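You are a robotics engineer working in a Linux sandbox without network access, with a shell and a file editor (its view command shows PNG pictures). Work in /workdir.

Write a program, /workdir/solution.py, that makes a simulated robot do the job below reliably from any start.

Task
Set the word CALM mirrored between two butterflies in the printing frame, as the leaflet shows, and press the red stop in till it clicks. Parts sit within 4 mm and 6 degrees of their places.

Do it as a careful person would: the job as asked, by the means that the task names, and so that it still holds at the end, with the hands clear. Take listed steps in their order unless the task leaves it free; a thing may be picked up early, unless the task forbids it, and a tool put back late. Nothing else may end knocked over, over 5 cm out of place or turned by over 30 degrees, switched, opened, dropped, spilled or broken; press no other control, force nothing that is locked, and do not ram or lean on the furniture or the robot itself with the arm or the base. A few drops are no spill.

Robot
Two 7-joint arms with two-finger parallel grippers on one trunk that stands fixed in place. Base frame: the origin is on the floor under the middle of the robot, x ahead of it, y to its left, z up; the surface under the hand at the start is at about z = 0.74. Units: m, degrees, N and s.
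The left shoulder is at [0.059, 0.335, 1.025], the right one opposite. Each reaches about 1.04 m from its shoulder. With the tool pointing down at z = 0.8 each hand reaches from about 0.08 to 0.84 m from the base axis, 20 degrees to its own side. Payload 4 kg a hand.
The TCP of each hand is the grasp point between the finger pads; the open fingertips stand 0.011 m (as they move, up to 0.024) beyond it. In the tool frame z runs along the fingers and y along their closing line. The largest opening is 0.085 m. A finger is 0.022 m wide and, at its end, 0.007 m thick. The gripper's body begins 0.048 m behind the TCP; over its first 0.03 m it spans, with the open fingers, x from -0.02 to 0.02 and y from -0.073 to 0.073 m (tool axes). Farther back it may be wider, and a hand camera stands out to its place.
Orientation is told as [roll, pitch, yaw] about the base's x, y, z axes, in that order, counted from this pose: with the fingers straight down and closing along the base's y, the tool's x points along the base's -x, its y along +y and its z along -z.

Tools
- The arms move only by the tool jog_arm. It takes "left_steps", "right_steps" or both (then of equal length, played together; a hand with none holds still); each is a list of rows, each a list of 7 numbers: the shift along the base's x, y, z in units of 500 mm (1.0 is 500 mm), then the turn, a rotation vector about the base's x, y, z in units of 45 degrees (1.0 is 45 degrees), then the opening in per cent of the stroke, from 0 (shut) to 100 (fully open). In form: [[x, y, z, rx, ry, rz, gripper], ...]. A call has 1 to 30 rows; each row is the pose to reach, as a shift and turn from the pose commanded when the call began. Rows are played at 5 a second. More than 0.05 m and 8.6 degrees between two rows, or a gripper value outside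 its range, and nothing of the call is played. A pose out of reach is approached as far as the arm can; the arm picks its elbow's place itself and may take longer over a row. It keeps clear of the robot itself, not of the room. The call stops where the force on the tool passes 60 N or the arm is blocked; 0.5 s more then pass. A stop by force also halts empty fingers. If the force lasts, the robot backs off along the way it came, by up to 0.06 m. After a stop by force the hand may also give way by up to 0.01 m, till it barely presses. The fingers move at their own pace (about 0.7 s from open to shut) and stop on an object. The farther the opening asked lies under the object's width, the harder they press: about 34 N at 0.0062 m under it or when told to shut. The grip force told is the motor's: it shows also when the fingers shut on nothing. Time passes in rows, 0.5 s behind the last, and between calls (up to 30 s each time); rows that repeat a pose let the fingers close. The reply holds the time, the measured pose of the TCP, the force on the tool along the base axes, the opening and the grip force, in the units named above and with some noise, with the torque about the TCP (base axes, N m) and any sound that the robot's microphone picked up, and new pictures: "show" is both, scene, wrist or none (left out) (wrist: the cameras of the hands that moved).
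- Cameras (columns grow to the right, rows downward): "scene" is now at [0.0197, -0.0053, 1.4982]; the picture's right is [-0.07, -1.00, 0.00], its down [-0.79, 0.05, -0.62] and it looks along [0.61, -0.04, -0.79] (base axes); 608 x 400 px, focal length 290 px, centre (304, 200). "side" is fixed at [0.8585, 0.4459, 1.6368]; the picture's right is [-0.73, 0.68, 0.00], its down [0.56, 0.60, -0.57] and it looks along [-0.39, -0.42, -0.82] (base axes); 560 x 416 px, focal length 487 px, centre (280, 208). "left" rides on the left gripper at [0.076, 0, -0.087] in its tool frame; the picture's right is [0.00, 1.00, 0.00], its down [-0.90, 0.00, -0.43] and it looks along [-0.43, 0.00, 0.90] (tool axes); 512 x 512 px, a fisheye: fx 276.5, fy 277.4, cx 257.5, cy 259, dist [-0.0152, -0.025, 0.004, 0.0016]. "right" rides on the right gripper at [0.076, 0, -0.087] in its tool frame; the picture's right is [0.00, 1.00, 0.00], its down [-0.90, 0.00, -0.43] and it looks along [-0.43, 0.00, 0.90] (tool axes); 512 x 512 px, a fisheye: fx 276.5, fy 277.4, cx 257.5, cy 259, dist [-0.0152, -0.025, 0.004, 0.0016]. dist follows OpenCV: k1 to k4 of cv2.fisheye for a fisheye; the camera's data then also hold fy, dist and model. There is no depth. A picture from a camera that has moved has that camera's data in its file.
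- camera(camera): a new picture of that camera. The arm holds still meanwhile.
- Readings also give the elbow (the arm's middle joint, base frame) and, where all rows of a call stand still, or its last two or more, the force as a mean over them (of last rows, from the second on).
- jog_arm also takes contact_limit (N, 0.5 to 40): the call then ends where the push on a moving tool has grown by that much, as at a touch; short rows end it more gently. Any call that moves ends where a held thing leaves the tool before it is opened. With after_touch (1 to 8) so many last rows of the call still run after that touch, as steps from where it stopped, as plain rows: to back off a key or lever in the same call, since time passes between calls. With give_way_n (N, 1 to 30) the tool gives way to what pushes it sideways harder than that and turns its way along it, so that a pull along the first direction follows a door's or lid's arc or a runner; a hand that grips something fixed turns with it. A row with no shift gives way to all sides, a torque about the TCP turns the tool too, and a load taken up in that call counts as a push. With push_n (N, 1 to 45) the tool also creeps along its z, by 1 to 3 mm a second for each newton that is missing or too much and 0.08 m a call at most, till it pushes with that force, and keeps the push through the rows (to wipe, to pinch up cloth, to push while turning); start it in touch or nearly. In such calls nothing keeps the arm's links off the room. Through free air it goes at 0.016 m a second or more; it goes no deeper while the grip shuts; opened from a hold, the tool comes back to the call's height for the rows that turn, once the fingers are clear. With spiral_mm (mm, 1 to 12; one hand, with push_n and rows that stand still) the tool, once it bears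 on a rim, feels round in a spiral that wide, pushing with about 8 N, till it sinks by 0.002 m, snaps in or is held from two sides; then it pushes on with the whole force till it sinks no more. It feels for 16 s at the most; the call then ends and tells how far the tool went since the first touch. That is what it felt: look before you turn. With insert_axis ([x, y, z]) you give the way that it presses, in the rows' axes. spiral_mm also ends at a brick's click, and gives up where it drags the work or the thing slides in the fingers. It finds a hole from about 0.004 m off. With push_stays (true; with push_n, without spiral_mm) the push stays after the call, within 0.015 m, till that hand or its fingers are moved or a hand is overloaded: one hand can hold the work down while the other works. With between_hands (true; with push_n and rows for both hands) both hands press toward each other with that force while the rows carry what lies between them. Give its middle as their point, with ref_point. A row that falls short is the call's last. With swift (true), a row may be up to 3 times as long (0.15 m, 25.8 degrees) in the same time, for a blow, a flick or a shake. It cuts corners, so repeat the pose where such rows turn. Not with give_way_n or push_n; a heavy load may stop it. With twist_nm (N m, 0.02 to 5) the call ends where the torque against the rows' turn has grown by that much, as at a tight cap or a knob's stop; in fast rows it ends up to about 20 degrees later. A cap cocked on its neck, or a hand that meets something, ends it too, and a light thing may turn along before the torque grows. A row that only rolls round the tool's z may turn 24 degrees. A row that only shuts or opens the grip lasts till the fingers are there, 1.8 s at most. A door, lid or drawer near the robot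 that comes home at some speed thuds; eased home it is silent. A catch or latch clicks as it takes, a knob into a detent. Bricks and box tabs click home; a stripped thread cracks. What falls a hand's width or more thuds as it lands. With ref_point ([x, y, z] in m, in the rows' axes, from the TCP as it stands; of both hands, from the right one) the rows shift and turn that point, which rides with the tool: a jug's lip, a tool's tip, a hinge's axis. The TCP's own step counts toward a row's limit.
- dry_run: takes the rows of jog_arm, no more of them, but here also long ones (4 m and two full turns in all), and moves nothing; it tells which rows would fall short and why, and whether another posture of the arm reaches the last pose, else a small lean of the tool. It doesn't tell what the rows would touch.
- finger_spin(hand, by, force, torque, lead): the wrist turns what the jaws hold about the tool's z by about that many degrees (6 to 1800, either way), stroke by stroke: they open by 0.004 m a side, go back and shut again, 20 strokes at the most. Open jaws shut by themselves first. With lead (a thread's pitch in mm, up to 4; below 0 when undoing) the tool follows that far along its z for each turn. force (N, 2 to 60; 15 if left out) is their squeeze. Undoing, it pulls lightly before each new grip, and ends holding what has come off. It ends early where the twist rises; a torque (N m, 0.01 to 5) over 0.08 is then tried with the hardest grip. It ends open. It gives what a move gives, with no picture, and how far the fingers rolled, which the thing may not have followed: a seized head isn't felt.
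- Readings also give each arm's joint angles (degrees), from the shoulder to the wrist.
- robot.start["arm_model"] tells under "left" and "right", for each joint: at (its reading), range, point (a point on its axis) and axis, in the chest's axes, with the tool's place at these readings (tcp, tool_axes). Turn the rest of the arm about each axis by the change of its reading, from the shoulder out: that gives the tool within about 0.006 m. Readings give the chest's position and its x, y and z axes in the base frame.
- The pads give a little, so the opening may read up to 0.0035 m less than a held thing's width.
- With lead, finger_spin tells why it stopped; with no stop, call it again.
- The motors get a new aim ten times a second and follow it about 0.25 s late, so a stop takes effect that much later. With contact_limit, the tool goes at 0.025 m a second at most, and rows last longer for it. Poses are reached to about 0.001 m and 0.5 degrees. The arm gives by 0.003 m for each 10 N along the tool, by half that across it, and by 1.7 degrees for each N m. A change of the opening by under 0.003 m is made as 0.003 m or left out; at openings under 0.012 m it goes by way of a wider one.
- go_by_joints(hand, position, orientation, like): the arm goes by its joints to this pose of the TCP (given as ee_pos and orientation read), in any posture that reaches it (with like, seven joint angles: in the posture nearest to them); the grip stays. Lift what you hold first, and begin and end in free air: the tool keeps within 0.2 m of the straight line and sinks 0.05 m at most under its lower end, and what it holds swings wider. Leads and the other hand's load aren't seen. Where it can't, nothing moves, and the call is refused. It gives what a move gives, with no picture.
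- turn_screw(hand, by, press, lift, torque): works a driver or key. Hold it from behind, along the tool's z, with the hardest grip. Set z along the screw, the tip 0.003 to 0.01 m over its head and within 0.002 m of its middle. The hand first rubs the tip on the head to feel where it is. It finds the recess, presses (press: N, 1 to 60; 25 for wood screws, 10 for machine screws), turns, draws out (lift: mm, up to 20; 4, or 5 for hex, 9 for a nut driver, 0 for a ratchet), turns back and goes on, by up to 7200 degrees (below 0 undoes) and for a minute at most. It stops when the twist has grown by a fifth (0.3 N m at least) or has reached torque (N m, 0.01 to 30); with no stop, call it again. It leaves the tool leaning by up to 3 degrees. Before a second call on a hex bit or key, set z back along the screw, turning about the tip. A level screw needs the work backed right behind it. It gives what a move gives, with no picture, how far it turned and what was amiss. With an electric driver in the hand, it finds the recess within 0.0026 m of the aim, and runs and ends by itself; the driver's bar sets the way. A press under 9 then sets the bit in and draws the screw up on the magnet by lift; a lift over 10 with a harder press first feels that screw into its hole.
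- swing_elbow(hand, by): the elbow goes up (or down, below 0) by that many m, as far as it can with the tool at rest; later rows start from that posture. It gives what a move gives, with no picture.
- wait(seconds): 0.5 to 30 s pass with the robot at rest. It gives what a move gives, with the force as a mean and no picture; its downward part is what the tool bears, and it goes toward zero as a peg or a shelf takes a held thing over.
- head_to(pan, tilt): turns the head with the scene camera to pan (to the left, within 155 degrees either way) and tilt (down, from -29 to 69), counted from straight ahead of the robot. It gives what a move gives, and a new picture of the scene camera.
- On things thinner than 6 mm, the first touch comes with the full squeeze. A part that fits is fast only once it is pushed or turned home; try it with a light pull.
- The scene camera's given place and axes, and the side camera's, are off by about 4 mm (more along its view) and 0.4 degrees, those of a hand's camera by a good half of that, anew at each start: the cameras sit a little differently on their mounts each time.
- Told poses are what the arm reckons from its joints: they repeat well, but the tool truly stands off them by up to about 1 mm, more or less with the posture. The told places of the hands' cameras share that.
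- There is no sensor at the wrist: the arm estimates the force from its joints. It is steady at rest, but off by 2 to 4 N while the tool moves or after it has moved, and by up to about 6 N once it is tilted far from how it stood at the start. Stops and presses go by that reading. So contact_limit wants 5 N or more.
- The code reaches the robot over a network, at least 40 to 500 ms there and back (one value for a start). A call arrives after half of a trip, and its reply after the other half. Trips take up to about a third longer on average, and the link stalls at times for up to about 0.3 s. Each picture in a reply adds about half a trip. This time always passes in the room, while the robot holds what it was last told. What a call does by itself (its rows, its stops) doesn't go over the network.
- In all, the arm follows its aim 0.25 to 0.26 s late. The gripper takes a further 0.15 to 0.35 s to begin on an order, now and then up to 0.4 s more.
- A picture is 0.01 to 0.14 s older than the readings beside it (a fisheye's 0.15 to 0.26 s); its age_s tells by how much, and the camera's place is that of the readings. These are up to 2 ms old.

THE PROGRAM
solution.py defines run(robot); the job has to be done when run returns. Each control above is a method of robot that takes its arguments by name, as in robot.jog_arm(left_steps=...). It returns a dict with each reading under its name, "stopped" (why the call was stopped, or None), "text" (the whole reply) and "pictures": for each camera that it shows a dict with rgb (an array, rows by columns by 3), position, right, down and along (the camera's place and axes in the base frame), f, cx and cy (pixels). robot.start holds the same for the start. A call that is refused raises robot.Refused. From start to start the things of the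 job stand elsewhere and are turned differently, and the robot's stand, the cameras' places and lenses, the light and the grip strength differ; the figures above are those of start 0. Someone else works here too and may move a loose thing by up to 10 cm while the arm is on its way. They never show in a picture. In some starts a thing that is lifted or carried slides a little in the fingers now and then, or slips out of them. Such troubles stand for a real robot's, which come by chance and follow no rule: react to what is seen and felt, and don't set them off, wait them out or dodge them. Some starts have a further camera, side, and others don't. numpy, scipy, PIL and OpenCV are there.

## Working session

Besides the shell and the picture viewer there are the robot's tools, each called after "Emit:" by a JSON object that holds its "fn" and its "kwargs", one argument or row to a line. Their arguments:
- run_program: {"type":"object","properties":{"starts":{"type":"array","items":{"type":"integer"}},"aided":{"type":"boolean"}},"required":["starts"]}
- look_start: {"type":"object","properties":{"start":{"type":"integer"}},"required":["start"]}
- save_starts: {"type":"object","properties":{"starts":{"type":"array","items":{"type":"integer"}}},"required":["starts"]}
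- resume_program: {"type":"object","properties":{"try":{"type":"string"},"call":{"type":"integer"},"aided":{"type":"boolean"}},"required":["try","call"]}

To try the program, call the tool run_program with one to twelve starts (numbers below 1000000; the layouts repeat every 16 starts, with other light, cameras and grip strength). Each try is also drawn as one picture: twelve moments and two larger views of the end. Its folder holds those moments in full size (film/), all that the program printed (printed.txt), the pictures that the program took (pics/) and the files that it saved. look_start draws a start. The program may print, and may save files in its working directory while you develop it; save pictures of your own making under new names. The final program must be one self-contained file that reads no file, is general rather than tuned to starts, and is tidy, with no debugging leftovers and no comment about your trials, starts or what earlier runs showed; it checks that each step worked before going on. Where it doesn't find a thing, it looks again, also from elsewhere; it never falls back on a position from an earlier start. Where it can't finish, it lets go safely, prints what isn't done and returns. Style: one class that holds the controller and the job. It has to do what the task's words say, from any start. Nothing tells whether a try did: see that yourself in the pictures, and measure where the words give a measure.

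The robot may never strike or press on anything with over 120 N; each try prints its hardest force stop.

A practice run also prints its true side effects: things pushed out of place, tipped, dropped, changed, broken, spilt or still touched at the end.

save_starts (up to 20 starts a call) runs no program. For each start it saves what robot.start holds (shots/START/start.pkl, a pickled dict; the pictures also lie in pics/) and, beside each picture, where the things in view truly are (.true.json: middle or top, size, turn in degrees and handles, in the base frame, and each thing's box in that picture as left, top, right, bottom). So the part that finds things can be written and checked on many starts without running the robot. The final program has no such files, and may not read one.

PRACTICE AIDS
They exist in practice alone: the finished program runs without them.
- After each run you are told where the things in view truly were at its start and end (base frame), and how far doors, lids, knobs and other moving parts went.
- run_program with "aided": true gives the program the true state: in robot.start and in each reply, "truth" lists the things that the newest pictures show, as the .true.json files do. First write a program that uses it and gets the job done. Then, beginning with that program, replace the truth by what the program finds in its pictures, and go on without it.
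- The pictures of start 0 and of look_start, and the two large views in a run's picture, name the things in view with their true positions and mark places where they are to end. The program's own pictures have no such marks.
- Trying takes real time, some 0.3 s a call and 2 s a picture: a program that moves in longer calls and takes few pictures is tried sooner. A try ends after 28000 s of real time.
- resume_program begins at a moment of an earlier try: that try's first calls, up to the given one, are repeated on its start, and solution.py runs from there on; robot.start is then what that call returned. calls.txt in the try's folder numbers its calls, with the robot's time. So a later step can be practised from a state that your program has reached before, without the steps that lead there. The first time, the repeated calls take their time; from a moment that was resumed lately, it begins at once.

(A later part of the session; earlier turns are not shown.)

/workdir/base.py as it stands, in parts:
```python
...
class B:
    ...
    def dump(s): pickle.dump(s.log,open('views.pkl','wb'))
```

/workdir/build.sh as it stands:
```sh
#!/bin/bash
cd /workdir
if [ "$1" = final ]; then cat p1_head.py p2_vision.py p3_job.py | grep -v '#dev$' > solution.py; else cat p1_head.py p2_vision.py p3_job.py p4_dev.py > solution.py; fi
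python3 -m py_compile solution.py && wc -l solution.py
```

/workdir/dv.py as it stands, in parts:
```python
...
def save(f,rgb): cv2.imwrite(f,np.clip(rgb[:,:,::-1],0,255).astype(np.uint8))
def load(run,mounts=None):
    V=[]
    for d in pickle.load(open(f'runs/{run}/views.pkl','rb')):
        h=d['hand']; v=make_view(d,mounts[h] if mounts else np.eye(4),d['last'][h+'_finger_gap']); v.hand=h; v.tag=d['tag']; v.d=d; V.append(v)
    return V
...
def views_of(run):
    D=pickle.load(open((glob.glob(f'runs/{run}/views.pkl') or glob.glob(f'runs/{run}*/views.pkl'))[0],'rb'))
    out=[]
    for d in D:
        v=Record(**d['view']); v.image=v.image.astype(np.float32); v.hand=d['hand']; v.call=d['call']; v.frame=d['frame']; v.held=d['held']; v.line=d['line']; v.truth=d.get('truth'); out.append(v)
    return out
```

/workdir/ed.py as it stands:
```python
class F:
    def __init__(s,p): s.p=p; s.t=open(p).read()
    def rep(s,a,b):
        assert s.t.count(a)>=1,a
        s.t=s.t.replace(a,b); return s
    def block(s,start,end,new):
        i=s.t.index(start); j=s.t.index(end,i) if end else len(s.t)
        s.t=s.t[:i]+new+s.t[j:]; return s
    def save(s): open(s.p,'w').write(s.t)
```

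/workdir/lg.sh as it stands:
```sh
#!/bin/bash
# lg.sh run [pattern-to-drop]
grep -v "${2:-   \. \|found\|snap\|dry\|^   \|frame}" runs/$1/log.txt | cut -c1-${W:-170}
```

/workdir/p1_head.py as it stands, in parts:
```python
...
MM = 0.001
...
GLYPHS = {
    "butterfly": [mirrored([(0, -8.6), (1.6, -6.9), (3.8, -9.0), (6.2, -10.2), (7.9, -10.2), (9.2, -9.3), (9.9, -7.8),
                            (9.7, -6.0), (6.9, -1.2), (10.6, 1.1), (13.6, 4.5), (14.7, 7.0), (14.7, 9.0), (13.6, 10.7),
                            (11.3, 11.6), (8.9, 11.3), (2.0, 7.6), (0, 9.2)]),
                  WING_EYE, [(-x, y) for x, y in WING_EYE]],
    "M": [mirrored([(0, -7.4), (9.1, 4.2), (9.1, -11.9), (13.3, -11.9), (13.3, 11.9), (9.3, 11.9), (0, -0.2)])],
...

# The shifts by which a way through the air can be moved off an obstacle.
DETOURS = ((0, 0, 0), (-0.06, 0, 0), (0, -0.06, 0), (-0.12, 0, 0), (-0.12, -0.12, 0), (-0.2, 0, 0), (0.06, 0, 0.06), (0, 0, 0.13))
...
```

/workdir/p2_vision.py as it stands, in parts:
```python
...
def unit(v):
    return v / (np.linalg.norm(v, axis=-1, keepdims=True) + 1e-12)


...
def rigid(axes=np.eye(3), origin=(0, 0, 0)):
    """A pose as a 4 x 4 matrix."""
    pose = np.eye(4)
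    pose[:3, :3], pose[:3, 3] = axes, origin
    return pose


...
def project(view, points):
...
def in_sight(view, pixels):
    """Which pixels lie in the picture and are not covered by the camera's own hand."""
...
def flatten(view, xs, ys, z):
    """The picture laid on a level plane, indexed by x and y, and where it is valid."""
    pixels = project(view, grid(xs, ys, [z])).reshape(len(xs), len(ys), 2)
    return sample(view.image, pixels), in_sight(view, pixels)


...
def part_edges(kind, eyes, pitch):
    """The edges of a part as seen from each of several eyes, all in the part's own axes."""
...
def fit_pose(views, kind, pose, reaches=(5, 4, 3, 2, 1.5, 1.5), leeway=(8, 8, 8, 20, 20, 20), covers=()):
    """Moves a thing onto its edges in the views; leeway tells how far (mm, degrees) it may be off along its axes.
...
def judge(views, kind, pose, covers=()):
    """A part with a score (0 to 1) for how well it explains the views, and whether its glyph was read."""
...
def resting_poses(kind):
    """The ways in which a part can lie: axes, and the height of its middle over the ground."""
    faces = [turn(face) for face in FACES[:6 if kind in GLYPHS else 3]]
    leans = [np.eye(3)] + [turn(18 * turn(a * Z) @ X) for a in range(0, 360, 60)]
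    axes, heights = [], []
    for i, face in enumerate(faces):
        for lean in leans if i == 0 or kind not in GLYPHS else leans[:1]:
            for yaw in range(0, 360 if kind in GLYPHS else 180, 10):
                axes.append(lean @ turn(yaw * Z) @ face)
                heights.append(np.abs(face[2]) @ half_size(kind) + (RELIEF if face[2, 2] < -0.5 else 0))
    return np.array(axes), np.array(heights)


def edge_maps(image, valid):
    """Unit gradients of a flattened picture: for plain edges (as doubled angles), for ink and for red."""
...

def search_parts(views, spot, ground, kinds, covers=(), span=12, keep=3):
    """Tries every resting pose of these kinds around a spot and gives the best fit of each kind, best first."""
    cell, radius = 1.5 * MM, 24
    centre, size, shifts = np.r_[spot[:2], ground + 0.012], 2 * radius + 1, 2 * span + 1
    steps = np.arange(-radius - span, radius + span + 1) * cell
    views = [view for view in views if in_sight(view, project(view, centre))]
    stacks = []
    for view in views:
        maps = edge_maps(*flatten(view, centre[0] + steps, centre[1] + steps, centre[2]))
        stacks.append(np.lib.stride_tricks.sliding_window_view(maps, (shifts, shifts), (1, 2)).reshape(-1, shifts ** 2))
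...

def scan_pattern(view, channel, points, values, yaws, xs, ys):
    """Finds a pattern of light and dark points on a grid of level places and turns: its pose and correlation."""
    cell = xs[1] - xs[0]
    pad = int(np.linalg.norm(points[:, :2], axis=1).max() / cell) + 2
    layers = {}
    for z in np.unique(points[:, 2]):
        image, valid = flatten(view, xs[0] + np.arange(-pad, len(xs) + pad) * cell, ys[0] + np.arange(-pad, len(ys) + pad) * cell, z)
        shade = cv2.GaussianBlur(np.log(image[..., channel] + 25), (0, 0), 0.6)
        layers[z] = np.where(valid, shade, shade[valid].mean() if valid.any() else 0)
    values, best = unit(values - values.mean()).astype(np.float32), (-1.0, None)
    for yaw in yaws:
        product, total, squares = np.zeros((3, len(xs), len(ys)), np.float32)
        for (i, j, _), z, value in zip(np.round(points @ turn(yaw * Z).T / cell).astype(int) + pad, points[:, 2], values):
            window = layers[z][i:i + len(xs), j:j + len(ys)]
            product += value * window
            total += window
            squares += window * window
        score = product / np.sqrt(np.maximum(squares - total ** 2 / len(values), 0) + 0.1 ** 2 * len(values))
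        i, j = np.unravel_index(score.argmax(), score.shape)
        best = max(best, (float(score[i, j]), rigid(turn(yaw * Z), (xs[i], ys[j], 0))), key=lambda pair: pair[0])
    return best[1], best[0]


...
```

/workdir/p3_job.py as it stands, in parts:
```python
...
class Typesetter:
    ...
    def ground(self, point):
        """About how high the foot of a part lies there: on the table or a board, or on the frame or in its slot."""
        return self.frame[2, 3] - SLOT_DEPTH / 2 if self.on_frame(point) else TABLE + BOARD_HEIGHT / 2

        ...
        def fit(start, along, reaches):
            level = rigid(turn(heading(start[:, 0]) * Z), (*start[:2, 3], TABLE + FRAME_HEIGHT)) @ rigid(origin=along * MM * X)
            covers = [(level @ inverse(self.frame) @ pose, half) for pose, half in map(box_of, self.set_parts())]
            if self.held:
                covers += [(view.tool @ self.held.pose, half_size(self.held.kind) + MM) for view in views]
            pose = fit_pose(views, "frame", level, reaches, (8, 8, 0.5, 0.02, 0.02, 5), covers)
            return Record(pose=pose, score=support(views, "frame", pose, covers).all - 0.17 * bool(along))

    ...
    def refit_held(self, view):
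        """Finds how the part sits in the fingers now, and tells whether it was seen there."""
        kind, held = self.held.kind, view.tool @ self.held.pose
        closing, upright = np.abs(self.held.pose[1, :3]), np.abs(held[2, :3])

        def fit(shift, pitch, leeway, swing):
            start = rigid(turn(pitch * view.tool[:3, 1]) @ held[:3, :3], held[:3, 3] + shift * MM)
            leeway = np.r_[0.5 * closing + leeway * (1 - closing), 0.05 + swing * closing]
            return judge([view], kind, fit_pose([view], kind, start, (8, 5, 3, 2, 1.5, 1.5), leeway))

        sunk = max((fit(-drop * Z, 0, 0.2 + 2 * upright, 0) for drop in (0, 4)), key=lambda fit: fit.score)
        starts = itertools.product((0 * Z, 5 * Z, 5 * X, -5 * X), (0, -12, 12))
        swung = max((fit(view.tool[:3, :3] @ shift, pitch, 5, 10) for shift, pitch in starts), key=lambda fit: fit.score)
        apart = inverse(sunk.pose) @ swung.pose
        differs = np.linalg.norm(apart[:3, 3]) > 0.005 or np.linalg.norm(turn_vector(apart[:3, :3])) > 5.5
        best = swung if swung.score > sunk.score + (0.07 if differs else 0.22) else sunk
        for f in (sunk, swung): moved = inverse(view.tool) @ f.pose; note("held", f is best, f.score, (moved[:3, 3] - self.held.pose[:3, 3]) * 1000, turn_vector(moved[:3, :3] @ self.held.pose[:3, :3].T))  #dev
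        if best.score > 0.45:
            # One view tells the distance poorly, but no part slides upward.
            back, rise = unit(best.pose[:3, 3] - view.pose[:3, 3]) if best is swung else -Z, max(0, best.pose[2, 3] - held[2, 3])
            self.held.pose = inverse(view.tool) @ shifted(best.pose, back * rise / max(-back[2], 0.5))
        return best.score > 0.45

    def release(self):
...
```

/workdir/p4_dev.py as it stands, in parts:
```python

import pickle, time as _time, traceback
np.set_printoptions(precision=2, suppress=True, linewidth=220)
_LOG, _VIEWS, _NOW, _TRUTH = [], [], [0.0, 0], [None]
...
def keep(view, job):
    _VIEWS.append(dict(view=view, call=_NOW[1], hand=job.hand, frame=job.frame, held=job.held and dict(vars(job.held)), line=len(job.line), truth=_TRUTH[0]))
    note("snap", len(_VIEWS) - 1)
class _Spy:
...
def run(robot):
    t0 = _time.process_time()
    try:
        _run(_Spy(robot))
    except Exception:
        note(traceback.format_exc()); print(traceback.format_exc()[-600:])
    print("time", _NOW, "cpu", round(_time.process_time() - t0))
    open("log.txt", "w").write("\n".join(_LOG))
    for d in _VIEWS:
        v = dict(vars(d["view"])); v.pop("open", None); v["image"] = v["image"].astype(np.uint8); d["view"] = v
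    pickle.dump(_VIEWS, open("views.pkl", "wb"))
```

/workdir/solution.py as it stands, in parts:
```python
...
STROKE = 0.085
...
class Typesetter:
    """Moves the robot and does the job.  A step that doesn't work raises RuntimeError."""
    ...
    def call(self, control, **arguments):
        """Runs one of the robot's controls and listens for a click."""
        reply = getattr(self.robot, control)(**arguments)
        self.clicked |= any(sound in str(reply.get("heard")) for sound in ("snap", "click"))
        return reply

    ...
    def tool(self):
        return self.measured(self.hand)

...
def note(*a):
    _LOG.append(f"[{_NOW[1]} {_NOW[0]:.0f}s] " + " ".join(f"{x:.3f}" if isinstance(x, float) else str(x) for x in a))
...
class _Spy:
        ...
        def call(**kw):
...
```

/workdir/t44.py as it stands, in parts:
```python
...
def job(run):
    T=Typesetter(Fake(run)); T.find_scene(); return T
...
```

```bash
cd /workdir && grep -n -B8 -A3 "didn't get" runs/041_start282/log.txt | cut -c1-260; ./build.sh && cat > p5_drop.py <<'E'

_play, _rng, _drops = Typesetter.play, np.random.default_rng(), [0]
def _dropping(self, poses, **limits):
    if self.held and not limits and len(poses) > 7 and _drops[0] < 5 and _rng.random() < 0.3:
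        _drops[0] += 1
        k = int(_rng.integers(3, min(len(poses) - 2, 18)))
        rows = self.rows(self.hand, poses[:k + 2])
        for row in rows[self.hand + "_steps"][max(0, k - 3):]:
            row[6] = min(100, 100 * (self.held.width + 0.02) / STROKE)
        self.reading = self.call("jog_arm", **rows)
        self.aim[self.hand] = self.tool
        note("INJECTED DROP", self.held.kind, self.tool[:3, 3] * 1000)
        return _play(self, [self.tool] * 5)
    return _play(self, poses, **limits)
Typesetter.play = _dropping
E
cat p5_drop.py >> solution.py
```

```text
484-[289 531s]    . r 5  [641.9  -3.9 823.9] [   0.1  -12.7 -124.6] F [-1.   1.2  1.8] gap 42.0 q [ 32  82 -40   1  46 108  24] E [ 0.42 -0.12  1.08]  
485-[289 531s] OFF [-1.91 -0.54  0.6 ] [ 0.11  0.2  -0.39] {}
486-[290 532s]    . r 5  [641.6  -4.2 823.3] [   0.1  -12.7 -124.6] F [-0.9  1.4  2. ] gap 85.3 q [ 32  82 -40   1  46 108  24] E [ 0.42 -0.12  1.08]  
487-[290 532s] OFF [ 2.28 -0.71 20.77] [ 0.11  0.2  -0.39] {}
488-[291 534s]    . r 5  [641.4  -3.9 835.3] [   0.3  -12.4 -124.6] F [-0.3  0.3  0.8] gap 85.3 q [ 31  81 -40   2  45 108  24] E [ 0.42 -0.12  1.09]  
489-[291 534s] OFF [-0.27 -0.99  9.04] [-0.09  0.5  -0.39] {}
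490-[292 536s]    . r 8  [613.8 -19.8 939.7] [   0.3  -12.3 -124.6] F [-1.5  2.6  0.8] gap 85.3 q [ 28  67 -34  16  36 110  20] E [ 0.4  -0.15  1.19]  
491-[294 545s]    joints right [-68.  32. -92. 109.  33.  75. 146.] None
492:[294 545s] TROUBLE the right hand didn't get where it was sent
493-[295 546s]    . r 2  [ 380.2 -360.  1000. ] [ 0.1 -0.1 -0.1] F [ 1.6  0.2 -0.1] gap 85.3 q [-68  32 -92 109  33  75 146] E [ 0.13 -0.53  1.39]  
494-[296 548s]    . r 5  [ 379.7 -359.9 1035.3] [ 0.1 -0.1 -0.1] F [-0.8  0.5  0.3] gap 85.3 q [-70  30 -96 104  30  81 148] E [ 0.12 -0.53  1.39]  
495-[297 551s]    . r 14  [585.9 -87.2 869.8] [0.  0.1 4.8] F [-0.6  2.9  1.1] gap 85.3 q [  0  58 -58  70  48  76 130] E [ 0.41 -0.34  1.25]  
1606 solution.py
```

Emit:
{"fn": "run_program", "kwargs": {
  "starts": [285,286,287,288,289,290,291,292,293,294],
  "aided": false
}}

```text
start 285: the program ran to its end; ended at 1064 s after 502 calls; force stops 0; side effects: none; picture: runs/042_start285/film.png
truly, at the start (base frame, m): printing frame middle [0.609, -0.038, 0.75], turned -111.0 degrees; butterfly ornament middle [0.676, 0.178, 0.758], turned -114.0 degrees; letter m block middle [0.624, 0.26, 0.758], turned 53.0 degrees; letter l block middle [0.551, -0.339, 0.758], turned -7.0 degrees; letter a block middle [0.614, 0.352, 0.758], turned 100.0 degrees; letter c block middle [0.641, -0.355, 0.758], turned -68.0 degrees; butterfly ornament middle [0.545, -0.218, 0.758], turned 104.0 degrees; end stop middle [0.605, -0.432, 0.751], turned -116.0 degrees; type board middle [0.641, 0.271, 0.743], turned -85.0 degrees; letter e block middle [0.689, 0.295, 0.758], turned -90.0 degrees; sorts board middle [0.64, -0.308, 0.743], turned -91.0 degrees; letter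 p block middle [0.694, -0.335, 0.758], turned -87.0 degrees
truly, at the end (base frame, m): printing frame middle [0.609, -0.038, 0.75], turned -111.0 degrees; butterfly ornament middle [0.589, -0.093, 0.762], turned -111.0 degrees; letter m block middle [0.626, 0.004, 0.762], turned -111.0 degrees; letter l block middle [0.617, -0.02, 0.762], turned -111.0 degrees; letter a block middle [0.608, -0.042, 0.762], turned -111.0 degrees; letter c block middle [0.599, -0.066, 0.762], turned -111.0 degrees; butterfly ornament middle [0.637, 0.034, 0.762], turned -111.0 degrees; end stop middle [0.579, -0.118, 0.762], turned 69.0 degrees; sorts board middle [0.639, -0.308, 0.743], turned -91.0 degrees; type board middle [0.641, 0.271, 0.743], turned -85.0 degrees; letter e block middle [0.689, 0.295, 0.758], turned -90.0 degrees; letter p block middle [0.694, -0.335, 0.758], turned -87.0 degrees
Trying again: the butterfly slipped out of the fingers.
Trying again: the L slipped out of the fingers.
Trying again: the butterfly slipped out of the fingers.
Trying again: the butterfly slipped out of the fingers.
Trying again: the butterfly slipped out of the fingers.
The line is set and the stop has clicked.
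time [1064.2, 502] cpu 237

start 286: the simulator could not run this start; take another

start 287: the program ran to its end; ended at 1409 s after 679 calls; force stops 0; side effects: none; picture: runs/042_start287/film.png
truly, at the start (base frame, m): printing frame middle [0.708, -0.005, 0.75], turned -12.0 degrees; butterfly ornament middle [0.653, 0.241, 0.758], turned -37.0 degrees; letter m block middle [0.747, 0.337, 0.758], turned 67.0 degrees; letter l block middle [0.625, -0.205, 0.758], turned -133.0 degrees; letter a block middle [0.749, 0.216, 0.758], turned -97.0 degrees; letter c block middle [0.776, -0.217, 0.758], turned -40.0 degrees; butterfly ornament middle [0.574, -0.326, 0.758], turned -156.0 degrees; end stop middle [0.577, -0.403, 0.748], turned -19.0 degrees; sorts board middle [0.693, -0.301, 0.743], turned -105.0 degrees; letter p block middle [0.74, -0.339, 0.758], turned -101.0 degrees; type board middle [0.666, 0.288, 0.743], turned -108.0 degrees; letter e block middle [0.72, 0.292, 0.758], turned -113.0 degrees
truly, at the end (base frame, m): printing frame middle [0.708, -0.005, 0.75], turned -12.0 degrees; butterfly ornament middle [0.633, 0.011, 0.762], turned -12.0 degrees; letter m block middle [0.664, 0.004, 0.762], turned -12.0 degrees; letter l block middle [0.689, -0.001, 0.762], turned -12.0 degrees; letter a block middle [0.712, -0.005, 0.762], turned -12.0 degrees; letter c block middle [0.737, -0.011, 0.762], turned -12.0 degrees; butterfly ornament middle [0.766, -0.017, 0.762], turned -12.0 degrees; end stop middle [0.792, -0.023, 0.762], turned -12.0 degrees; type board middle [0.666, 0.288, 0.743], turned -108.0 degrees; sorts board middle [0.693, -0.301, 0.743], turned -105.0 degrees; letter e block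 middle [0.72, 0.292, 0.758], turned -113.0 degrees; letter p block middle [0.74, -0.339, 0.758], turned -101.0 degrees
Trying again: the A slipped out of the fingers.
Trying again: the A slipped out of the fingers.
Trying again: the A slipped out of the fingers.
Trying again: the stop slipped out of the fingers.
Trying again: the stop slipped out of the fingers.
Trying again: the stop slipped out of the fingers.
Trying again: the stop doesn't click this way up.
Trying again: the stop slipped out of the fingers.
The line is set and the stop has clicked.
time [1409.1, 679] cpu 236

start 288: the program did not end by itself; ended at 627 s after 293 calls; force stops 0; side effects: none; picture: runs/042_start288/film.png
truly, at the start (base frame, m): printing frame middle [0.607, -0.094, 0.75], turned 155.0 degrees; butterfly ornament middle [0.694, 0.245, 0.757], turned -172.0 degrees; letter m block middle [0.507, 0.182, 0.758], turned 4.0 degrees; letter l block middle [0.556, -0.239, 0.758], turned -32.0 degrees; letter a block middle [0.551, 0.386, 0.757], turned 3.0 degrees; letter c block middle [0.485, -0.283, 0.758], turned -1.0 degrees; butterfly ornament middle [0.602, -0.432, 0.758], turned -114.0 degrees; end stop middle [0.531, -0.431, 0.754], turned 57.0 degrees; type board middle [0.581, 0.267, 0.743], turned -96.0 degrees; letter e block middle [0.633, 0.281, 0.758], turned -101.0 degrees; sorts board middle [0.589, -0.339, 0.743], turned -93.0 degrees; letter p block middle [0.642, -0.368, 0.758], turned -89.0 degrees
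truly, at the end (base frame, m): printing frame middle [0.607, -0.094, 0.75], turned 155.0 degrees; butterfly ornament middle [0.677, -0.127, 0.762], turned 155.0 degrees; letter m block middle [0.532, 0.032, 0.752], turned 166.0 degrees; letter l block middle [0.556, -0.24, 0.758], turned -32.0 degrees; letter a block middle [0.551, 0.386, 0.757], turned 3.0 degrees; letter c block middle [0.485, -0.283, 0.758], turned -1.0 degrees; butterfly ornament middle [0.409, -0.051, 0.752], turned 85.0 degrees; end stop middle [0.531, -0.431, 0.754], turned 54.0 degrees; type board middle [0.581, 0.267, 0.743], turned -96.0 degrees; letter e block middle [0.633, 0.281, 0.758], turned -101.0 degrees; sorts board middle [0.589, -0.34, 0.743], turned -93.0 degrees; wood type leaflet middle [0.876, -0.065, 0.873], turned -87.0 degrees; letter p block middle [0.642, -0.368, 0.758], turned -89.0 degrees
Trying again: the butterfly slipped out of the fingers.
Trying again: the butterfly slipped out of the fingers.
Trying again: the butterfly slipped out of the fingers.
Trying again: the butterfly slipped out of the fingers.
Trying again: the butterfly slipped out of the fingers.
Trying again: the M slipped out of the fingers.
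Trying again: the M slipped out of the fingers.

start 289: the simulator could not run this start; take another

start 290: the simulator could not run this start; take another

start 291: the program ran to its end; ended at 1250 s after 539 calls; force stops 0; side effects: none; picture: runs/042_start291/film.png
truly, at the start (base frame, m): printing frame middle [0.657, 0.018, 0.75], turned -2.0 degrees; butterfly ornament middle [0.619, 0.201, 0.758], turned 56.0 degrees; letter m block middle [0.652, 0.359, 0.758], turned -103.0 degrees; letter l block middle [0.76, -0.27, 0.758], turned 166.0 degrees; letter a block middle [0.712, 0.166, 0.758], turned 103.0 degrees; letter c block middle [0.59, -0.379, 0.758], turned -34.0 degrees; butterfly ornament middle [0.583, -0.253, 0.758], turned 12.0 degrees; end stop middle [0.631, -0.44, 0.757], turned -89.0 degrees; type board middle [0.697, 0.25, 0.743], turned -95.0 degrees; letter e block middle [0.748, 0.265, 0.758], turned -100.0 degrees
truly, at the end (base frame, m): printing frame middle [0.657, 0.018, 0.75], turned -2.0 degrees; butterfly ornament middle [0.58, 0.02, 0.762], turned -2.0 degrees; letter m block middle [0.612, 0.019, 0.762], turned -2.0 degrees; letter l block middle [0.638, 0.019, 0.762], turned -2.0 degrees; letter a block middle [0.661, 0.018, 0.762], turned -2.0 degrees; letter c block middle [0.687, 0.017, 0.762], turned -2.0 degrees; butterfly ornament middle [0.716, 0.017, 0.762], turned -2.0 degrees; end stop middle [0.743, 0.016, 0.762], turned 179.0 degrees; sorts board middle [0.679, -0.358, 0.743], turned -89.0 degrees; type board middle [0.697, 0.25, 0.743], turned -95.0 degrees; letter p block middle [0.735, -0.382, 0.758], turned -85.0 degrees
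Trying again: the C slipped out of the fingers.
Trying again: the C slipped out of the fingers.
Trying again: the stop slipped out of the fingers.
Trying again: the stop slipped out of the fingers.
Trying again: the stop wasn't seen in the fingers.
The line is set and the stop has clicked.
time [1249.8, 539] cpu 223

start 292: the simulator could not run this start; take another

start 293: the program ran to its end; ended at 1074 s after 513 calls; force stops 0; side effects: none; picture: runs/042_start293/film.png
truly, at the start (base frame, m): printing frame middle [0.705, -0.173, 0.75], turned 27.0 degrees; butterfly ornament middle [0.605, 0.123, 0.758], turned -84.0 degrees; letter m block middle [0.699, 0.18, 0.758], turned 156.0 degrees; letter l block middle [0.767, -0.526, 0.758], turned 139.0 degrees; letter a block middle [0.593, 0.202, 0.758], turned -130.0 degrees; letter c block middle [0.675, -0.481, 0.758], turned 8.0 degrees; butterfly ornament middle [0.627, -0.437, 0.758], turned -166.0 degrees; end stop middle [0.653, -0.58, 0.754], turned -55.0 degrees; type board middle [0.667, 0.111, 0.743], turned -97.0 degrees; letter e block middle [0.72, 0.125, 0.758], turned -102.0 degrees; sorts board middle [0.687, -0.458, 0.743], turned -71.0 degrees
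truly, at the end (base frame, m): printing frame middle [0.704, -0.174, 0.75], turned 27.0 degrees; butterfly ornament middle [0.757, -0.147, 0.762], turned 26.0 degrees; letter m block middle [0.664, -0.193, 0.762], turned 26.0 degrees; letter l block middle [0.687, -0.182, 0.762], turned 26.0 degrees; letter a block middle [0.708, -0.172, 0.762], turned 26.0 degrees; letter c block middle [0.731, -0.16, 0.762], turned 26.0 degrees; butterfly ornament middle [0.635, -0.208, 0.762], turned 26.0 degrees; end stop middle [0.781, -0.135, 0.762], turned -154.0 degrees; sorts board middle [0.687, -0.458, 0.743], turned -71.0 degrees
Trying again: the M slipped out of the fingers.
Trying again: the L slipped out of the fingers.
Trying again: the A slipped out of the fingers.
Trying again: the butterfly slipped out of the fingers.
The line is set and the stop has clicked.
time [1074.5, 513] cpu 221

start 294: the program ran to its end; ended at 1340 s after 569 calls; force stops 0; side effects: none; picture: runs/042_start294/film.png
truly, at the start (base frame, m): printing frame middle [0.608, -0.191, 0.75], turned 133.0 degrees; butterfly ornament middle [0.705, 0.022, 0.758], turned 139.0 degrees; letter m block middle [0.591, 0.151, 0.758], turned -110.0 degrees; letter l block middle [0.557, -0.351, 0.756], turned -12.0 degrees; letter a block middle [0.533, 0.231, 0.758], turned 179.0 degrees; letter c block middle [0.575, -0.453, 0.758], turned -7.0 degrees; butterfly ornament middle [0.683, -0.552, 0.758], turned 139.0 degrees; end stop middle [0.608, -0.563, 0.754], turned -164.0 degrees; type board middle [0.628, 0.118, 0.743], turned -92.0 degrees; letter e block middle [0.679, 0.136, 0.758], turned -97.0 degrees; sorts board middle [0.642, -0.47, 0.743],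 turned -90.0 degrees
truly, at the end (base frame, m): printing frame middle [0.608, -0.191, 0.75], turned 133.0 degrees; butterfly ornament middle [0.662, -0.247, 0.762], turned 133.0 degrees; letter m block middle [0.639, -0.223, 0.762], turned 133.0 degrees; letter l block middle [0.622, -0.205, 0.762], turned 133.0 degrees; letter a block middle [0.606, -0.188, 0.762], turned 133.0 degrees; letter c block middle [0.588, -0.169, 0.762], turned 133.0 degrees; butterfly ornament middle [0.568, -0.148, 0.762], turned 133.0 degrees; end stop middle [0.549, -0.129, 0.762], turned 133.0 degrees; sorts board middle [0.642, -0.47, 0.743], turned -90.0 degrees; letter p block middle [0.697, -0.495, 0.758], turned -86.0 degrees; type board middle [0.628, 0.118, 0.743], turned -92.0 degrees; letter e block middle [0.679, 0.136, 0.758], turned -97.0 degrees
Trying again: the M slipped out of the fingers.
Trying again: the M slipped out of the fingers.
Trying again: the L slipped out of the fingers.
Trying again: the L slipped out of the fingers.
Trying again: the L slipped out of the fingers.
The line is set and the stop has clicked.
time [1340.3, 569] cpu 223
```

```bash
cd /workdir; df -h /workdir /tmp; free -m; du -sh runs; ps aux --sort=-%cpu | head -5; ls -la runs/042_*/ | head -80; tail -5 runs/042_start288/calls.txt; cat runs/042_start288/printed.txt
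```

```text
Filesystem      Size  Used Avail Use% Mounted on
/dev/vda        252G   19G   63G  24% /
/dev/vda        252G   19G   63G  24% /
               total        used        free      shared  buff/cache   available
Mem:            3984         376        3391          13         466        3608
Swap:              0           0           0
18G	runs
USER       PID %CPU %MEM    VSZ   RSS TTY      STAT START   TIME COMMAND
root         1  0.5  0.3  66996 14176 ?        S<Ll Dec25   5:20 /process_api --firecracker-init --addr 0.0.0.0:2024 --max-ws-buffer-size 32768 --block-local-connections --log-vsock-port 5002 --control-vsock-port 5001 --listen-vsock-port 2024 --tcp-readiness-only --auth-required
root     26989  0.3  0.0      0     0 ?        I    09:46   0:02 [kdamond.0]
root        51  0.2  0.0      0     0 ?        S    Dec25   2:12 [kswapd0]
runs/042_start285/:
total 104628
drwxr-xr-x   4 agent agent      4096 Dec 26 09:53 .
drwxr-xr-x 204 agent agent      4096 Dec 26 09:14 ..
-rw-r--r--   1 agent agent      9842 Jan  1  1970 calls.txt
drwxr-xr-x   2 agent agent      4096 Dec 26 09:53 film
-rw-r--r--   1 agent agent   1442929 Jan  1  1970 film.png
-rw-r--r--   1 agent agent     84080 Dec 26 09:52 log.txt
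drwxr-xr-x   2 agent agent     12288 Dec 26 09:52 pics
-rw-r--r--   1 agent agent       341 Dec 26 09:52 printed.txt
-rw-r--r--   1 agent agent     90657 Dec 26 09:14 solution.py
-rw-r--r--   1 agent agent 105467001 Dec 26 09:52 views.pkl

runs/042_start286/:
total 140
drwxr-xr-x   4 agent agent  4096 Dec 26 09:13 .
drwxr-xr-x 204 agent agent  4096 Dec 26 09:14 ..
drwxr-xr-x   2 agent agent 20480 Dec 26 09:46 .link
drwxr-xr-x   2 agent agent 12288 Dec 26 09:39 pics
-rw-r--r--   1 agent agent   144 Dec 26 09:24 printed.txt
-rw-r--r--   1 agent agent 90657 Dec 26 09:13 solution.py

runs/042_start287/:
total 125456
drwxr-xr-x   4 agent agent      4096 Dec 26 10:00 .
drwxr-xr-x 204 agent agent      4096 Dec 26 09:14 ..
-rw-r--r--   1 agent agent     13494 Jan  1  1970 calls.txt
drwxr-xr-x   2 agent agent      4096 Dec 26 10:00 film
-rw-r--r--   1 agent agent   1487969 Jan  1  1970 film.png
-rw-r--r--   1 agent agent    115837 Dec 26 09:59 log.txt
drwxr-xr-x   2 agent agent     12288 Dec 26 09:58 pics
-rw-r--r--   1 agent agent       467 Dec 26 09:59 printed.txt
-rw-r--r--   1 agent agent     90657 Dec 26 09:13 solution.py
-rw-r--r--   1 agent agent 126717301 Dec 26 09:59 views.pkl

runs/042_start288/:
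total 1524
drwxr-xr-x   4 agent agent    4096 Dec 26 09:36 .
drwxr-xr-x 204 agent agent    4096 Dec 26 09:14 ..
-rw-r--r--   1 agent agent    5671 Jan  1  1970 calls.txt
drwxr-xr-x   2 agent agent    4096 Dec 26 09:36 film
-rw-r--r--   1 agent agent 1428738 Jan  1  1970 film.png
drwxr-xr-x   2 agent agent   12288 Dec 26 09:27 pics
-rw-r--r--   1 agent agent     376 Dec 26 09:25 printed.txt
-rw-r--r--   1 agent agent   90657 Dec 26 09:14 solution.py

runs/042_start289/:
total 140
drwxr-xr-x   4 agent agent  4096 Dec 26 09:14 .
drwxr-xr-x 204 agent agent  4096 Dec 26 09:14 ..
drwxr-xr-x   2 agent agent 20480 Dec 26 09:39 .link
drwxr-xr-x   2 agent agent 12288 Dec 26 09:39 pics
-rw-r--r--   1 agent agent   248 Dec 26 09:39 printed.txt
-rw-r--r--   1 agent agent 90657 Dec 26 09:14 solution.py

runs/042_start290/:
total 140
drwxr-xr-x   4 agent agent  4096 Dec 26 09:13 .
drwxr-xr-x 204 agent agent  4096 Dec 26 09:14 ..
drwxr-xr-x   2 agent agent 20480 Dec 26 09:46 .link
drwxr-xr-x   2 agent agent 12288 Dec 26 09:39 pics
-rw-r--r--   1 agent agent   193 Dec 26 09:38 printed.txt
-rw-r--r--   1 agent agent 90657 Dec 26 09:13 solution.py

runs/042_start291/:
total 113872
drwxr-xr-x   4 agent agent      4096 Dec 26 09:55 .
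drwxr-xr-x 204 agent agent      4096 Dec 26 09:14 ..
-rw-r--r--   1 agent agent     10635 Jan  1  1970 calls.txt
drwxr-xr-x   2 agent agent      4096 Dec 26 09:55 film
-rw-r--r--   1 agent agent   1469294 Jan  1  1970 film.png
-rw-r--r--   1 agent agent     85476 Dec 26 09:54 log.txt
drwxr-xr-x   2 agent agent     12288 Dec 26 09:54 pics
-rw-r--r--   1 agent agent       318 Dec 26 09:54 printed.txt
-rw-r--r--   1 agent agent     90657 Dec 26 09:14 solution.py
-rw-r--r--   1 agent agent 114911436 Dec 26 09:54 views.pkl

runs/042_start292/:
total 140
drwxr-xr-x   4 agent agent  4096 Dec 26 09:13 .
289 617.5 s camera
290 622.3 s jog_arm
291 622.5 s camera
292 627.1 s jog_arm
293 627.2 s camera
Trying again: the butterfly slipped out of the fingers.
Trying again: the butterfly slipped out of the fingers.
Trying again: the butterfly slipped out of the fingers.
Trying again: the butterfly slipped out of the fingers.
Trying again: the butterfly slipped out of the fingers.
Trying again: the M slipped out of the fingers.
Trying again: the M slipped out of the fingers.
```

```bash
cd /workdir && python3 - <<'E'
from ed import F
f=F('p4_dev.py')
f.rep('''    _VIEWS.append(dict(view=view, call=_NOW[1], hand=job.hand, frame=job.frame, held=job.held and dict(vars(job.held)), line=len(job.line), truth=_TRUTH[0]))
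''','''    v = dict(vars(view)); v.pop("open", None); v["image"] = v["image"].astype(np.uint8)
    with open("views.pkl", "ab") as out:
        pickle.dump(dict(view=v, call=_NOW[1], hand=job.hand, frame=job.frame, held=job.held and dict(vars(job.held)), line=len(job.line), truth=_TRUTH[0]), out)
    _VIEWS.append(None)
    open("log.txt", "w").write("\\n".join(_LOG))
''')
f.block('    for d in _VIEWS:',None,'')
f.rep('''"cpu", round(_time.process_time() - t0))''','''"cpu", round(_time.process_time() - t0), "MB", resource.getrusage(resource.RUSAGE_SELF).ru_maxrss // 1024)''').rep('import pickle,','import pickle, resource,')
f.save()
f=F('dv.py')
f.rep('''    D=pickle.load(open((glob.glob(f'runs/{run}/views.pkl') or glob.glob(f'runs/{run}*/views.pkl'))[0],'rb'))
''','''    fh=open((glob.glob(f'runs/{run}/views.pkl') or glob.glob(f'runs/{run}*/views.pkl'))[0],'rb'); D=[]
    while fh.peek(1):
        d=pickle.load(fh); D+=d if isinstance(d,list) else [d]
''').save()
E
./build.sh; tail -12 solution.py; /usr/bin/time -v python3 t44.py 2>&1 | grep -E "Maximum res|^\("; python3 - <<'E'
import resource,runpy,sys
sys.argv=['t44.py']; runpy.run_path('/workdir/t44.py',run_name='__main__'); print(resource.getrusage(resource.RUSAGE_SELF).ru_maxrss//1024,'MB')
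E
rm -f runs/0[0-2]*/views.pkl runs/03[0-3]*/views.pkl; du -sh runs
```

```text
1607 solution.py
                     "F", np.array(r[h + "_ft_force"]), "gap %.1f" % (r[h + "_finger_gap"] * 1000), "q", np.round(r[h + "_joint angles"]).astype(int), "E", np.array(r[h + "_elbow"]), r["stopped"] or "", " | ".join(extra)[:400])
            return r
        return call
_run = run
def run(robot):
    t0 = _time.process_time()
    try:
        _run(_Spy(robot))
    except Exception:
        note(traceback.format_exc()); print(traceback.format_exc()[-600:])
    print("time", _NOW, "cpu", round(_time.process_time() - t0), "MB", resource.getrusage(resource.RUSAGE_SELF).ru_maxrss // 1024)
    open("log.txt", "w").write("\n".join(_LOG))
(350, 352) 3
    E 0.76* [636.39 280.07 756.42] yaw -103.2 tilt 0
    A 0.61 [598.88 281.52 759.03] yaw -113.5 tilt 90
(368, 370, 372, 374) 17
    butterfly 0.80* [694.38 244.09 755.29] yaw -172.7 tilt 18
    E 0.72* [636.14 280.4  756.4 ] yaw -103.2 tilt 0
    A 0.50 [598.91 282.5  759.45] yaw 67.0 tilt 90
(391, 393, 395, 398, 400) 20
    butterfly 0.76* [693.47 243.67 756.4 ] yaw -172.8 tilt 18
    E 0.67* [635.17 279.66 757.18] yaw -103.6 tilt 0
    A 0.48 [597.94 282.12 759.53] yaw -107.3 tilt 90
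(417, 419, 421, 423) 20
    butterfly 0.77* [693.44 243.51 756.03] yaw -172.8 tilt 18
    E 0.75* [635.17 279.46 757.4 ] yaw -103.3 tilt 0
    A 0.55 [597.66 280.83 759.97] yaw -168.8 tilt 90
269 MB
12G	runs
```

```bash
cd /workdir && W=190 ./lg.sh 042_start291 | grep -n -A40 "INJECTED DROP stop" | cut -c1-200 | tail -75
```

```text
154:[393 878s] INJECTED DROP stop [ 657.1 -246.9  838.4]
155-[394 881s] TROUBLE the stop slipped out of the fingers
156-[396 884s] ===== stop 884.500
157-[401 898s] inspected None (array([-0.  , -0.03, -0.01]), array([0.02, 0.05, 0.01]), np.float64(90.0))
158-[405 912s] inspected stop 0.88* [ 714.04 -194.93  746.19] yaw 14.3 tilt 90 None
159-[407 921s]    joints right [-68.  32. -92. 109.  33.  76. 146.] None
160-[408 921s] plan left False 5.170 0.048 grip [-0. -1. -0.] [-0.71  0.   -0.71] [22.29  0.   16.63] [0.44 0.02 0.75] [0. 0. 1.]
161-[413 934s] last look stop 0.72* [ 715.45 -195.96  747.59] yaw -141.0 tilt 90 [ 1.41 -1.03  1.4 ]
162-[417 942s] gripped [-0.23  0.    0.19] 30.000
163-[420 949s] held True 0.590 [-0.27  0.14 -0.26] [-0.  0.  0.]
164-[420 949s] held False 0.717 [-1.82 -0.04  2.17] [-0.   -4.67  0.  ]
165-[422 956s] put down [0.21 0.6  0.1 ]
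166-[424 960s] ===== stop 960.200
167-[430 977s] inspected stop 0.74* [440.3   19.73 750.38] yaw 30.3 tilt 0 None
168-[431 977s] plan left True 1.012 0.048 grip [0. 1. 0.] [ 0.34  0.   -0.94] [ 1.02  0.   24.36] [0.74 0.02 0.76] [-0.  0.  1.]
169-[435 987s] last look stop 0.81* [441.4   20.03 750.28] yaw 29.5 tilt 0 [ 1.1   0.31 -0.1 ]
170-[439 995s] gripped [0.32 0.   0.47] 30.000
171:[441 999s] INJECTED DROP stop [621.9  18.8 846.5]
172-[442 1003s] TROUBLE the stop slipped out of the fingers
173-[455 1039s] inspected None (array([ 0.  ,  0.  , -0.03]), array([0.04, 0.05, 0.01]), np.float64(86.42366027832031))
174-[459 1051s] sits 0 butterfly 0.82* [579.19  20.3  758.88] yaw -1.8 tilt 0 [-0.82  0.01  0.06] [ 0.02  0.13 -0.07]
175-[459 1051s] sits 1 M 0.78* [612.09  19.25 758.85] yaw -1.9 tilt 0 [-0.41 -0.06  0.04] [ 0.1  -0.02 -0.14]
176-[459 1051s] sits 2 L 0.78* [638.01  18.49 758.69] yaw -1.9 tilt 0 [ 0.03 -0.05 -0.12] [ 0.15 -0.29 -0.18]
177-[459 1051s] sits 3 A 0.77* [661.49  18.09 758.8 ] yaw -1.8 tilt 0 [ 0.01  0.25 -0.01] [ 0.02 -0.06 -0.07]
178-[459 1051s] sits 4 C 0.75* [687.08  17.02 758.72] yaw -1.8 tilt 0 [ 0.12 -0.04 -0.09] [ 0.18 -0.02 -0.05]
179-[459 1051s] sits 5 butterfly 0.78* [716.56  16.77 758.68] yaw -1.8 tilt 0 [ 0.59  0.59 -0.14] [ 0.    0.01 -0.06]
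180-[459 1051s] ===== stop 1050.600
181-[478 1114s] inspected stop 0.78* [495.77   8.29 750.6 ] yaw 20.4 tilt 0 None
182-[479 1114s] plan left True 1.028 0.048 grip [0. 1. 0.] [ 0.34  0.   -0.94] [ 1.02  0.   24.36] [0.74 0.01 0.76] [ 0. -0.  1.]
183-[483 1123s] last look stop 0.75* [496.08   8.47 750.85] yaw 18.6 tilt 0 [0.31 0.18 0.25]
184-[487 1131s] gripped [0.31 0.   0.73] 30.000
185-[492 1139s] held True 0.437 [ 0.1  -0.1   0.33] [ 0.  0. -0.]
186-[492 1139s] held False 0.619 [-0.35 -0.1   0.99] [ 0.    4.22 -0.  ]
187-[492 1139s] TROUBLE the stop wasn't seen in the fingers
188-[495 1147s] held True 0.609 [-0.17 -0.03 -0.19] [-0. -0.  0.]
189-[495 1147s] held False 0.692 [-1.31 -0.14  1.87] [ 0.    0.93 -0.  ]
190-[497 1155s] put down [-0.36 -0.32 -0.76]
191-[499 1158s] ===== stop 1158.500
192-[503 1168s] inspected stop 0.83* [399.16  17.29 750.33] yaw 60.1 tilt 0 None
193-[504 1168s] plan left True 1.021 0.048 grip [0. 1. 0.] [ 0.34  0.   -0.94] [ 1.02  0.   24.36] [0.74 0.02 0.76] [-0.  0.  1.]
194-[508 1176s] last look stop 0.79* [399.7   17.87 749.89] yaw 59.7 tilt 0 [ 0.54  0.59 -0.44]
195-[512 1183s] gripped [0.35 0.   0.99] 30.000
196-[517 1192s] held True 0.475 [ 0.24 -0.06  0.56] [ 0.  0. -0.]
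197-[517 1192s] held False 0.599 [ 0.49 -0.04  0.  ] [ 0.    1.66 -0.  ]
198-[517 1192s] fingers 0 [4.44]
199-[519 1197s] above [ 3.5   0.77 14.04] lowest 0
200-[520 1199s] entry [ 0.86  0.15 13.74]
201-[521 1202s] lowered [1.71 0.11 1.94]
202-[523 1205s] OFF [-1.13  0.29 -2.32] [ 0.2  -0.3  -0.01] {'contact_limit': 5}
203-[523 1205s] seated [ 1.66 -0.03  0.14]
204-[527 1211s] sits 6 stop 0.67* [742.59  15.45 761.88] yaw -1.6 tilt 0 [ 2.39 -0.09  0.34] [-0.   -0.11  0.01]
205-[531 1225s] press 10 [-0.49  0.19  0.45] False
206-[532 1227s] press 16 [-0.39  0.19 -0.65] True
207-[533 1230s] OFF [-3.37  8.38 10.7 ] [-0.19  0.16 -0.16] {}
208-[537 1241s] sits 0 butterfly 0.83* [578.77  20.08 759.71] yaw -1.9 tilt 0 [-0.49 -0.06  0.11] [ 0.07  0.06 -0.14]
209-[537 1241s] sits 1 M 0.79* [611.59  19.04 759.52] yaw -1.8 tilt 0 [-0.16 -0.12 -0.07] [ 0.1  -0.05 -0.03]
210-[537 1241s] sits 2 L 0.80* [637.61  18.32 759.51] yaw -1.8 tilt 0 [ 0.37 -0.05 -0.08] [ 0.1  -0.2  -0.06]
211-[537 1241s] sits 3 A 0.77* [660.99  17.84 759.63] yaw -1.7 tilt 0 [0.26 0.18 0.04] [ 0.03 -0.09 -0.01]
```

```bash
cd /workdir && python3 - <<'E'
from ed import F
f=F('p2_vision.py')
f.block('def search_parts(','def scan_pattern(','''def match_poses(view, centre, kinds, cell, span):
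    """For each kind: how well its edges meet the view's in each resting pose at each level shift, and how many it shows."""
    radius = 24
    size, shifts, steps = 2 * radius + 1, 2 * span + 1, np.arange(-radius - span, radius + span + 1) * cell
    maps, eye = edge_maps(*flatten(view, centre[0] + steps, centre[1] + steps, centre[2])), view.pose[:3, 3] - centre
    stack, matches = np.lib.stride_tricks.sliding_window_view(maps, (shifts, shifts), (1, 2)).reshape(-1, shifts ** 2), {}
    for kind in kinds:
        axes, origins = resting_poses(kind)
        edges = part_edges(kind, np.einsum("hji,hj->hi", axes, eye - origins), 4 * MM)
        points, along, outward = (a @ axes.transpose(0, 2, 1) for a in (edges.points, edges.along, edges.outward))
        ray = points + origins[:, None] - eye
        index = np.clip(np.round((eye - ray * eye[2] / ray[..., 2:])[..., :2] / cell) + radius, 0, size - 1).astype(int)
        normal = np.cross(along, ray)
        normal = unit(normal[..., :2] * np.sign((normal * outward).sum(-1, keepdims=True)))[edges.seen]
        coloured = edges.colour.any(-1)[edges.seen]
        doubled = np.c_[normal[:, 0] ** 2 - normal[:, 1] ** 2, 2 * normal[:, 0] * normal[:, 1]]
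        layer = np.where(coloured, 2 if kind in GLYPHS else 4, 0)[:, None] + (0, 1)
        columns = layer * size ** 2 + (index[edges.seen] @ (size, 1))[:, None]
        template = sparse.csr_matrix((np.where(coloured[:, None], normal, doubled).astype(np.float32).ravel(), columns.ravel(),
                                      np.r_[0, 2 * np.cumsum(edges.seen.sum(1))]), (len(axes), len(stack)))
        total = ndimage.maximum_filter((template @ stack).reshape(-1, shifts, shifts), (1, 2, 2))
        matches[kind] = total.reshape(len(axes), -1), edges.seen.sum(1, keepdims=True)
    return matches


def search_parts(views, spot, ground, kinds, covers, cell=1.5 * MM, span=12):
    """Tries every resting pose of these kinds around a spot and gives the best fit of each kind."""
    centre = np.r_[spot[:2], ground + SEARCH_HEIGHT]
    views = [view for view in views if in_sight(view, project(view, centre))]
    matches, found = [match_poses(view, centre, kinds, cell, span) for view in views], []
    for kind in kinds if views else ():
        axes, origins = resting_poses(kind)
        total = sum(match[kind][0] for match in matches) / sum(match[kind][1] + 25 for match in matches)
        merit, fits = total.max(1), []
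        for _ in range(3):
            best = merit.argmax()
            shift = (np.array(divmod(total[best].argmax(), 2 * span + 1)) - span - 0.5) * cell
            pose = fit_pose(views, kind, rigid(axes[best], centre + origins[best] + np.r_[shift, 0]), covers=covers)
            fits.append(judge(views, kind, pose, covers))
            merit[np.einsum("hij,ij->h", axes, axes[best]) > 2.85] = -1
        found.append(max(fits, key=lambda fit: fit.score))
    return sorted(found, key=lambda fit: -fit.score)


''')
f.rep('''    """The ways in which a part can lie: axes, and the height of its middle over the ground."""''','''    """The ways in which a part can lie: its axes, and its middle as counted from the level of the search."""''')
f.rep('''    return np.array(axes), np.array(heights)
''','''    return np.array(axes), np.outer(np.array(heights) - SEARCH_HEIGHT, Z)
''')
f.rep('gives the best fit of each kind."""','gives the best fit of each kind, best first."""')
f.save()
F('p1_head.py').rep('''# The shifts by which''','''# How high over the ground the level plane lies on which parts are sought.
SEARCH_HEIGHT = 0.012
# The shifts by which''').save()
f=F('p3_job.py')
f.rep('''        if best.score > 0.45:
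''','''        seen = max(sunk.score, swung.score) > 0.45
        if seen:
''').rep("        return best.score > 0.45\n","        return seen\n").save()
E
./build.sh; grep -n "def refit_held" -A28 p3_job.py; python3 - <<'E'
import resource,runpy,sys
sys.argv=['t44.py']; runpy.run_path('/workdir/t44.py',run_name='__main__'); print(resource.getrusage(resource.RUSAGE_SELF).ru_maxrss//1024,'MB')
E
```

```text
1611 solution.py
646:    def refit_held(self, view):
647-        """Finds how the part sits in the fingers now, and tells whether it was seen there."""
648-        kind, held = self.held.kind, view.tool @ self.held.pose
649-        closing, upright = np.abs(self.held.pose[1, :3]), np.abs(held[2, :3])
650-
651-        def fit(shift, pitch, leeway, swing):
652-            start = rigid(turn(pitch * view.tool[:3, 1]) @ held[:3, :3], held[:3, 3] + shift * MM)
653-            leeway = np.r_[0.5 * closing + leeway * (1 - closing), 0.05 + swing * closing]
654-            return judge([view], kind, fit_pose([view], kind, start, (8, 5, 3, 2, 1.5, 1.5), leeway))
655-
656-        sunk = max((fit(-drop * Z, 0, 0.2 + 2 * upright, 0) for drop in (0, 4)), key=lambda fit: fit.score)
657-        starts = itertools.product((0 * Z, 5 * Z, 5 * X, -5 * X), (0, -12, 12))
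658-        swung = max((fit(view.tool[:3, :3] @ shift, pitch, 5, 10) for shift, pitch in starts), key=lambda fit: fit.score)
659-        apart = inverse(sunk.pose) @ swung.pose
660-        differs = np.linalg.norm(apart[:3, 3]) > 0.005 or np.linalg.norm(turn_vector(apart[:3, :3])) > 5.5
661-        best = swung if swung.score > sunk.score + (0.07 if differs else 0.22) else sunk
662-        for f in (sunk, swung): moved = inverse(view.tool) @ f.pose; note("held", f is best, f.score, (moved[:3, 3] - self.held.pose[:3, 3]) * 1000, turn_vector(moved[:3, :3] @ self.held.pose[:3, :3].T))  #dev
663-        seen = max(sunk.score, swung.score) > 0.45
664-        if seen:
665-            # One view tells the distance poorly, but no part slides upward.
666-            back, rise = unit(best.pose[:3, 3] - view.pose[:3, 3]) if best is swung else -Z, max(0, best.pose[2, 3] - held[2, 3])
667-            self.held.pose = inverse(view.tool) @ shifted(best.pose, back * rise / max(-back[2], 0.5))
668-        return seen
669-
670-    def release(self):
671-        """Counts the held part among the loose ones again, where it is now."""
672-        part, self.held = Record(kind=self.held.kind, pose=self.tool @ self.held.pose, score=0, read=True), None
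673-        self.parts.append(part)
674-        if part.kind == "stop":
(350, 352) 3
    E 0.76* [636.39 280.07 756.42] yaw -103.2 tilt 0
    A 0.61 [598.88 281.52 759.03] yaw -113.5 tilt 90
(368, 370, 372, 374) 18
    butterfly 0.80* [694.38 244.09 755.29] yaw -172.7 tilt 18
    E 0.72* [636.14 280.4  756.4 ] yaw -103.2 tilt 0
    A 0.50 [598.91 282.5  759.45] yaw 67.0 tilt 90
(391, 393, 395, 398, 400) 21
    butterfly 0.76* [693.47 243.67 756.4 ] yaw -172.8 tilt 18
    E 0.67* [635.17 279.66 757.18] yaw -103.6 tilt 0
    A 0.48 [597.94 282.12 759.53] yaw -107.3 tilt 90
(417, 419, 421, 423) 20
    butterfly 0.77* [693.44 243.51 756.03] yaw -172.8 tilt 18
    E 0.75* [635.17 279.46 757.4 ] yaw -103.3 tilt 0
    A 0.55 [597.66 280.83 759.97] yaw -168.8 tilt 90
196 MB
```

```bash
cd /workdir && ./build.sh && cat p5_drop.py >> solution.py && rm -rf runs/042_start2{86,89,90,92}
```

```text
1611 solution.py
```

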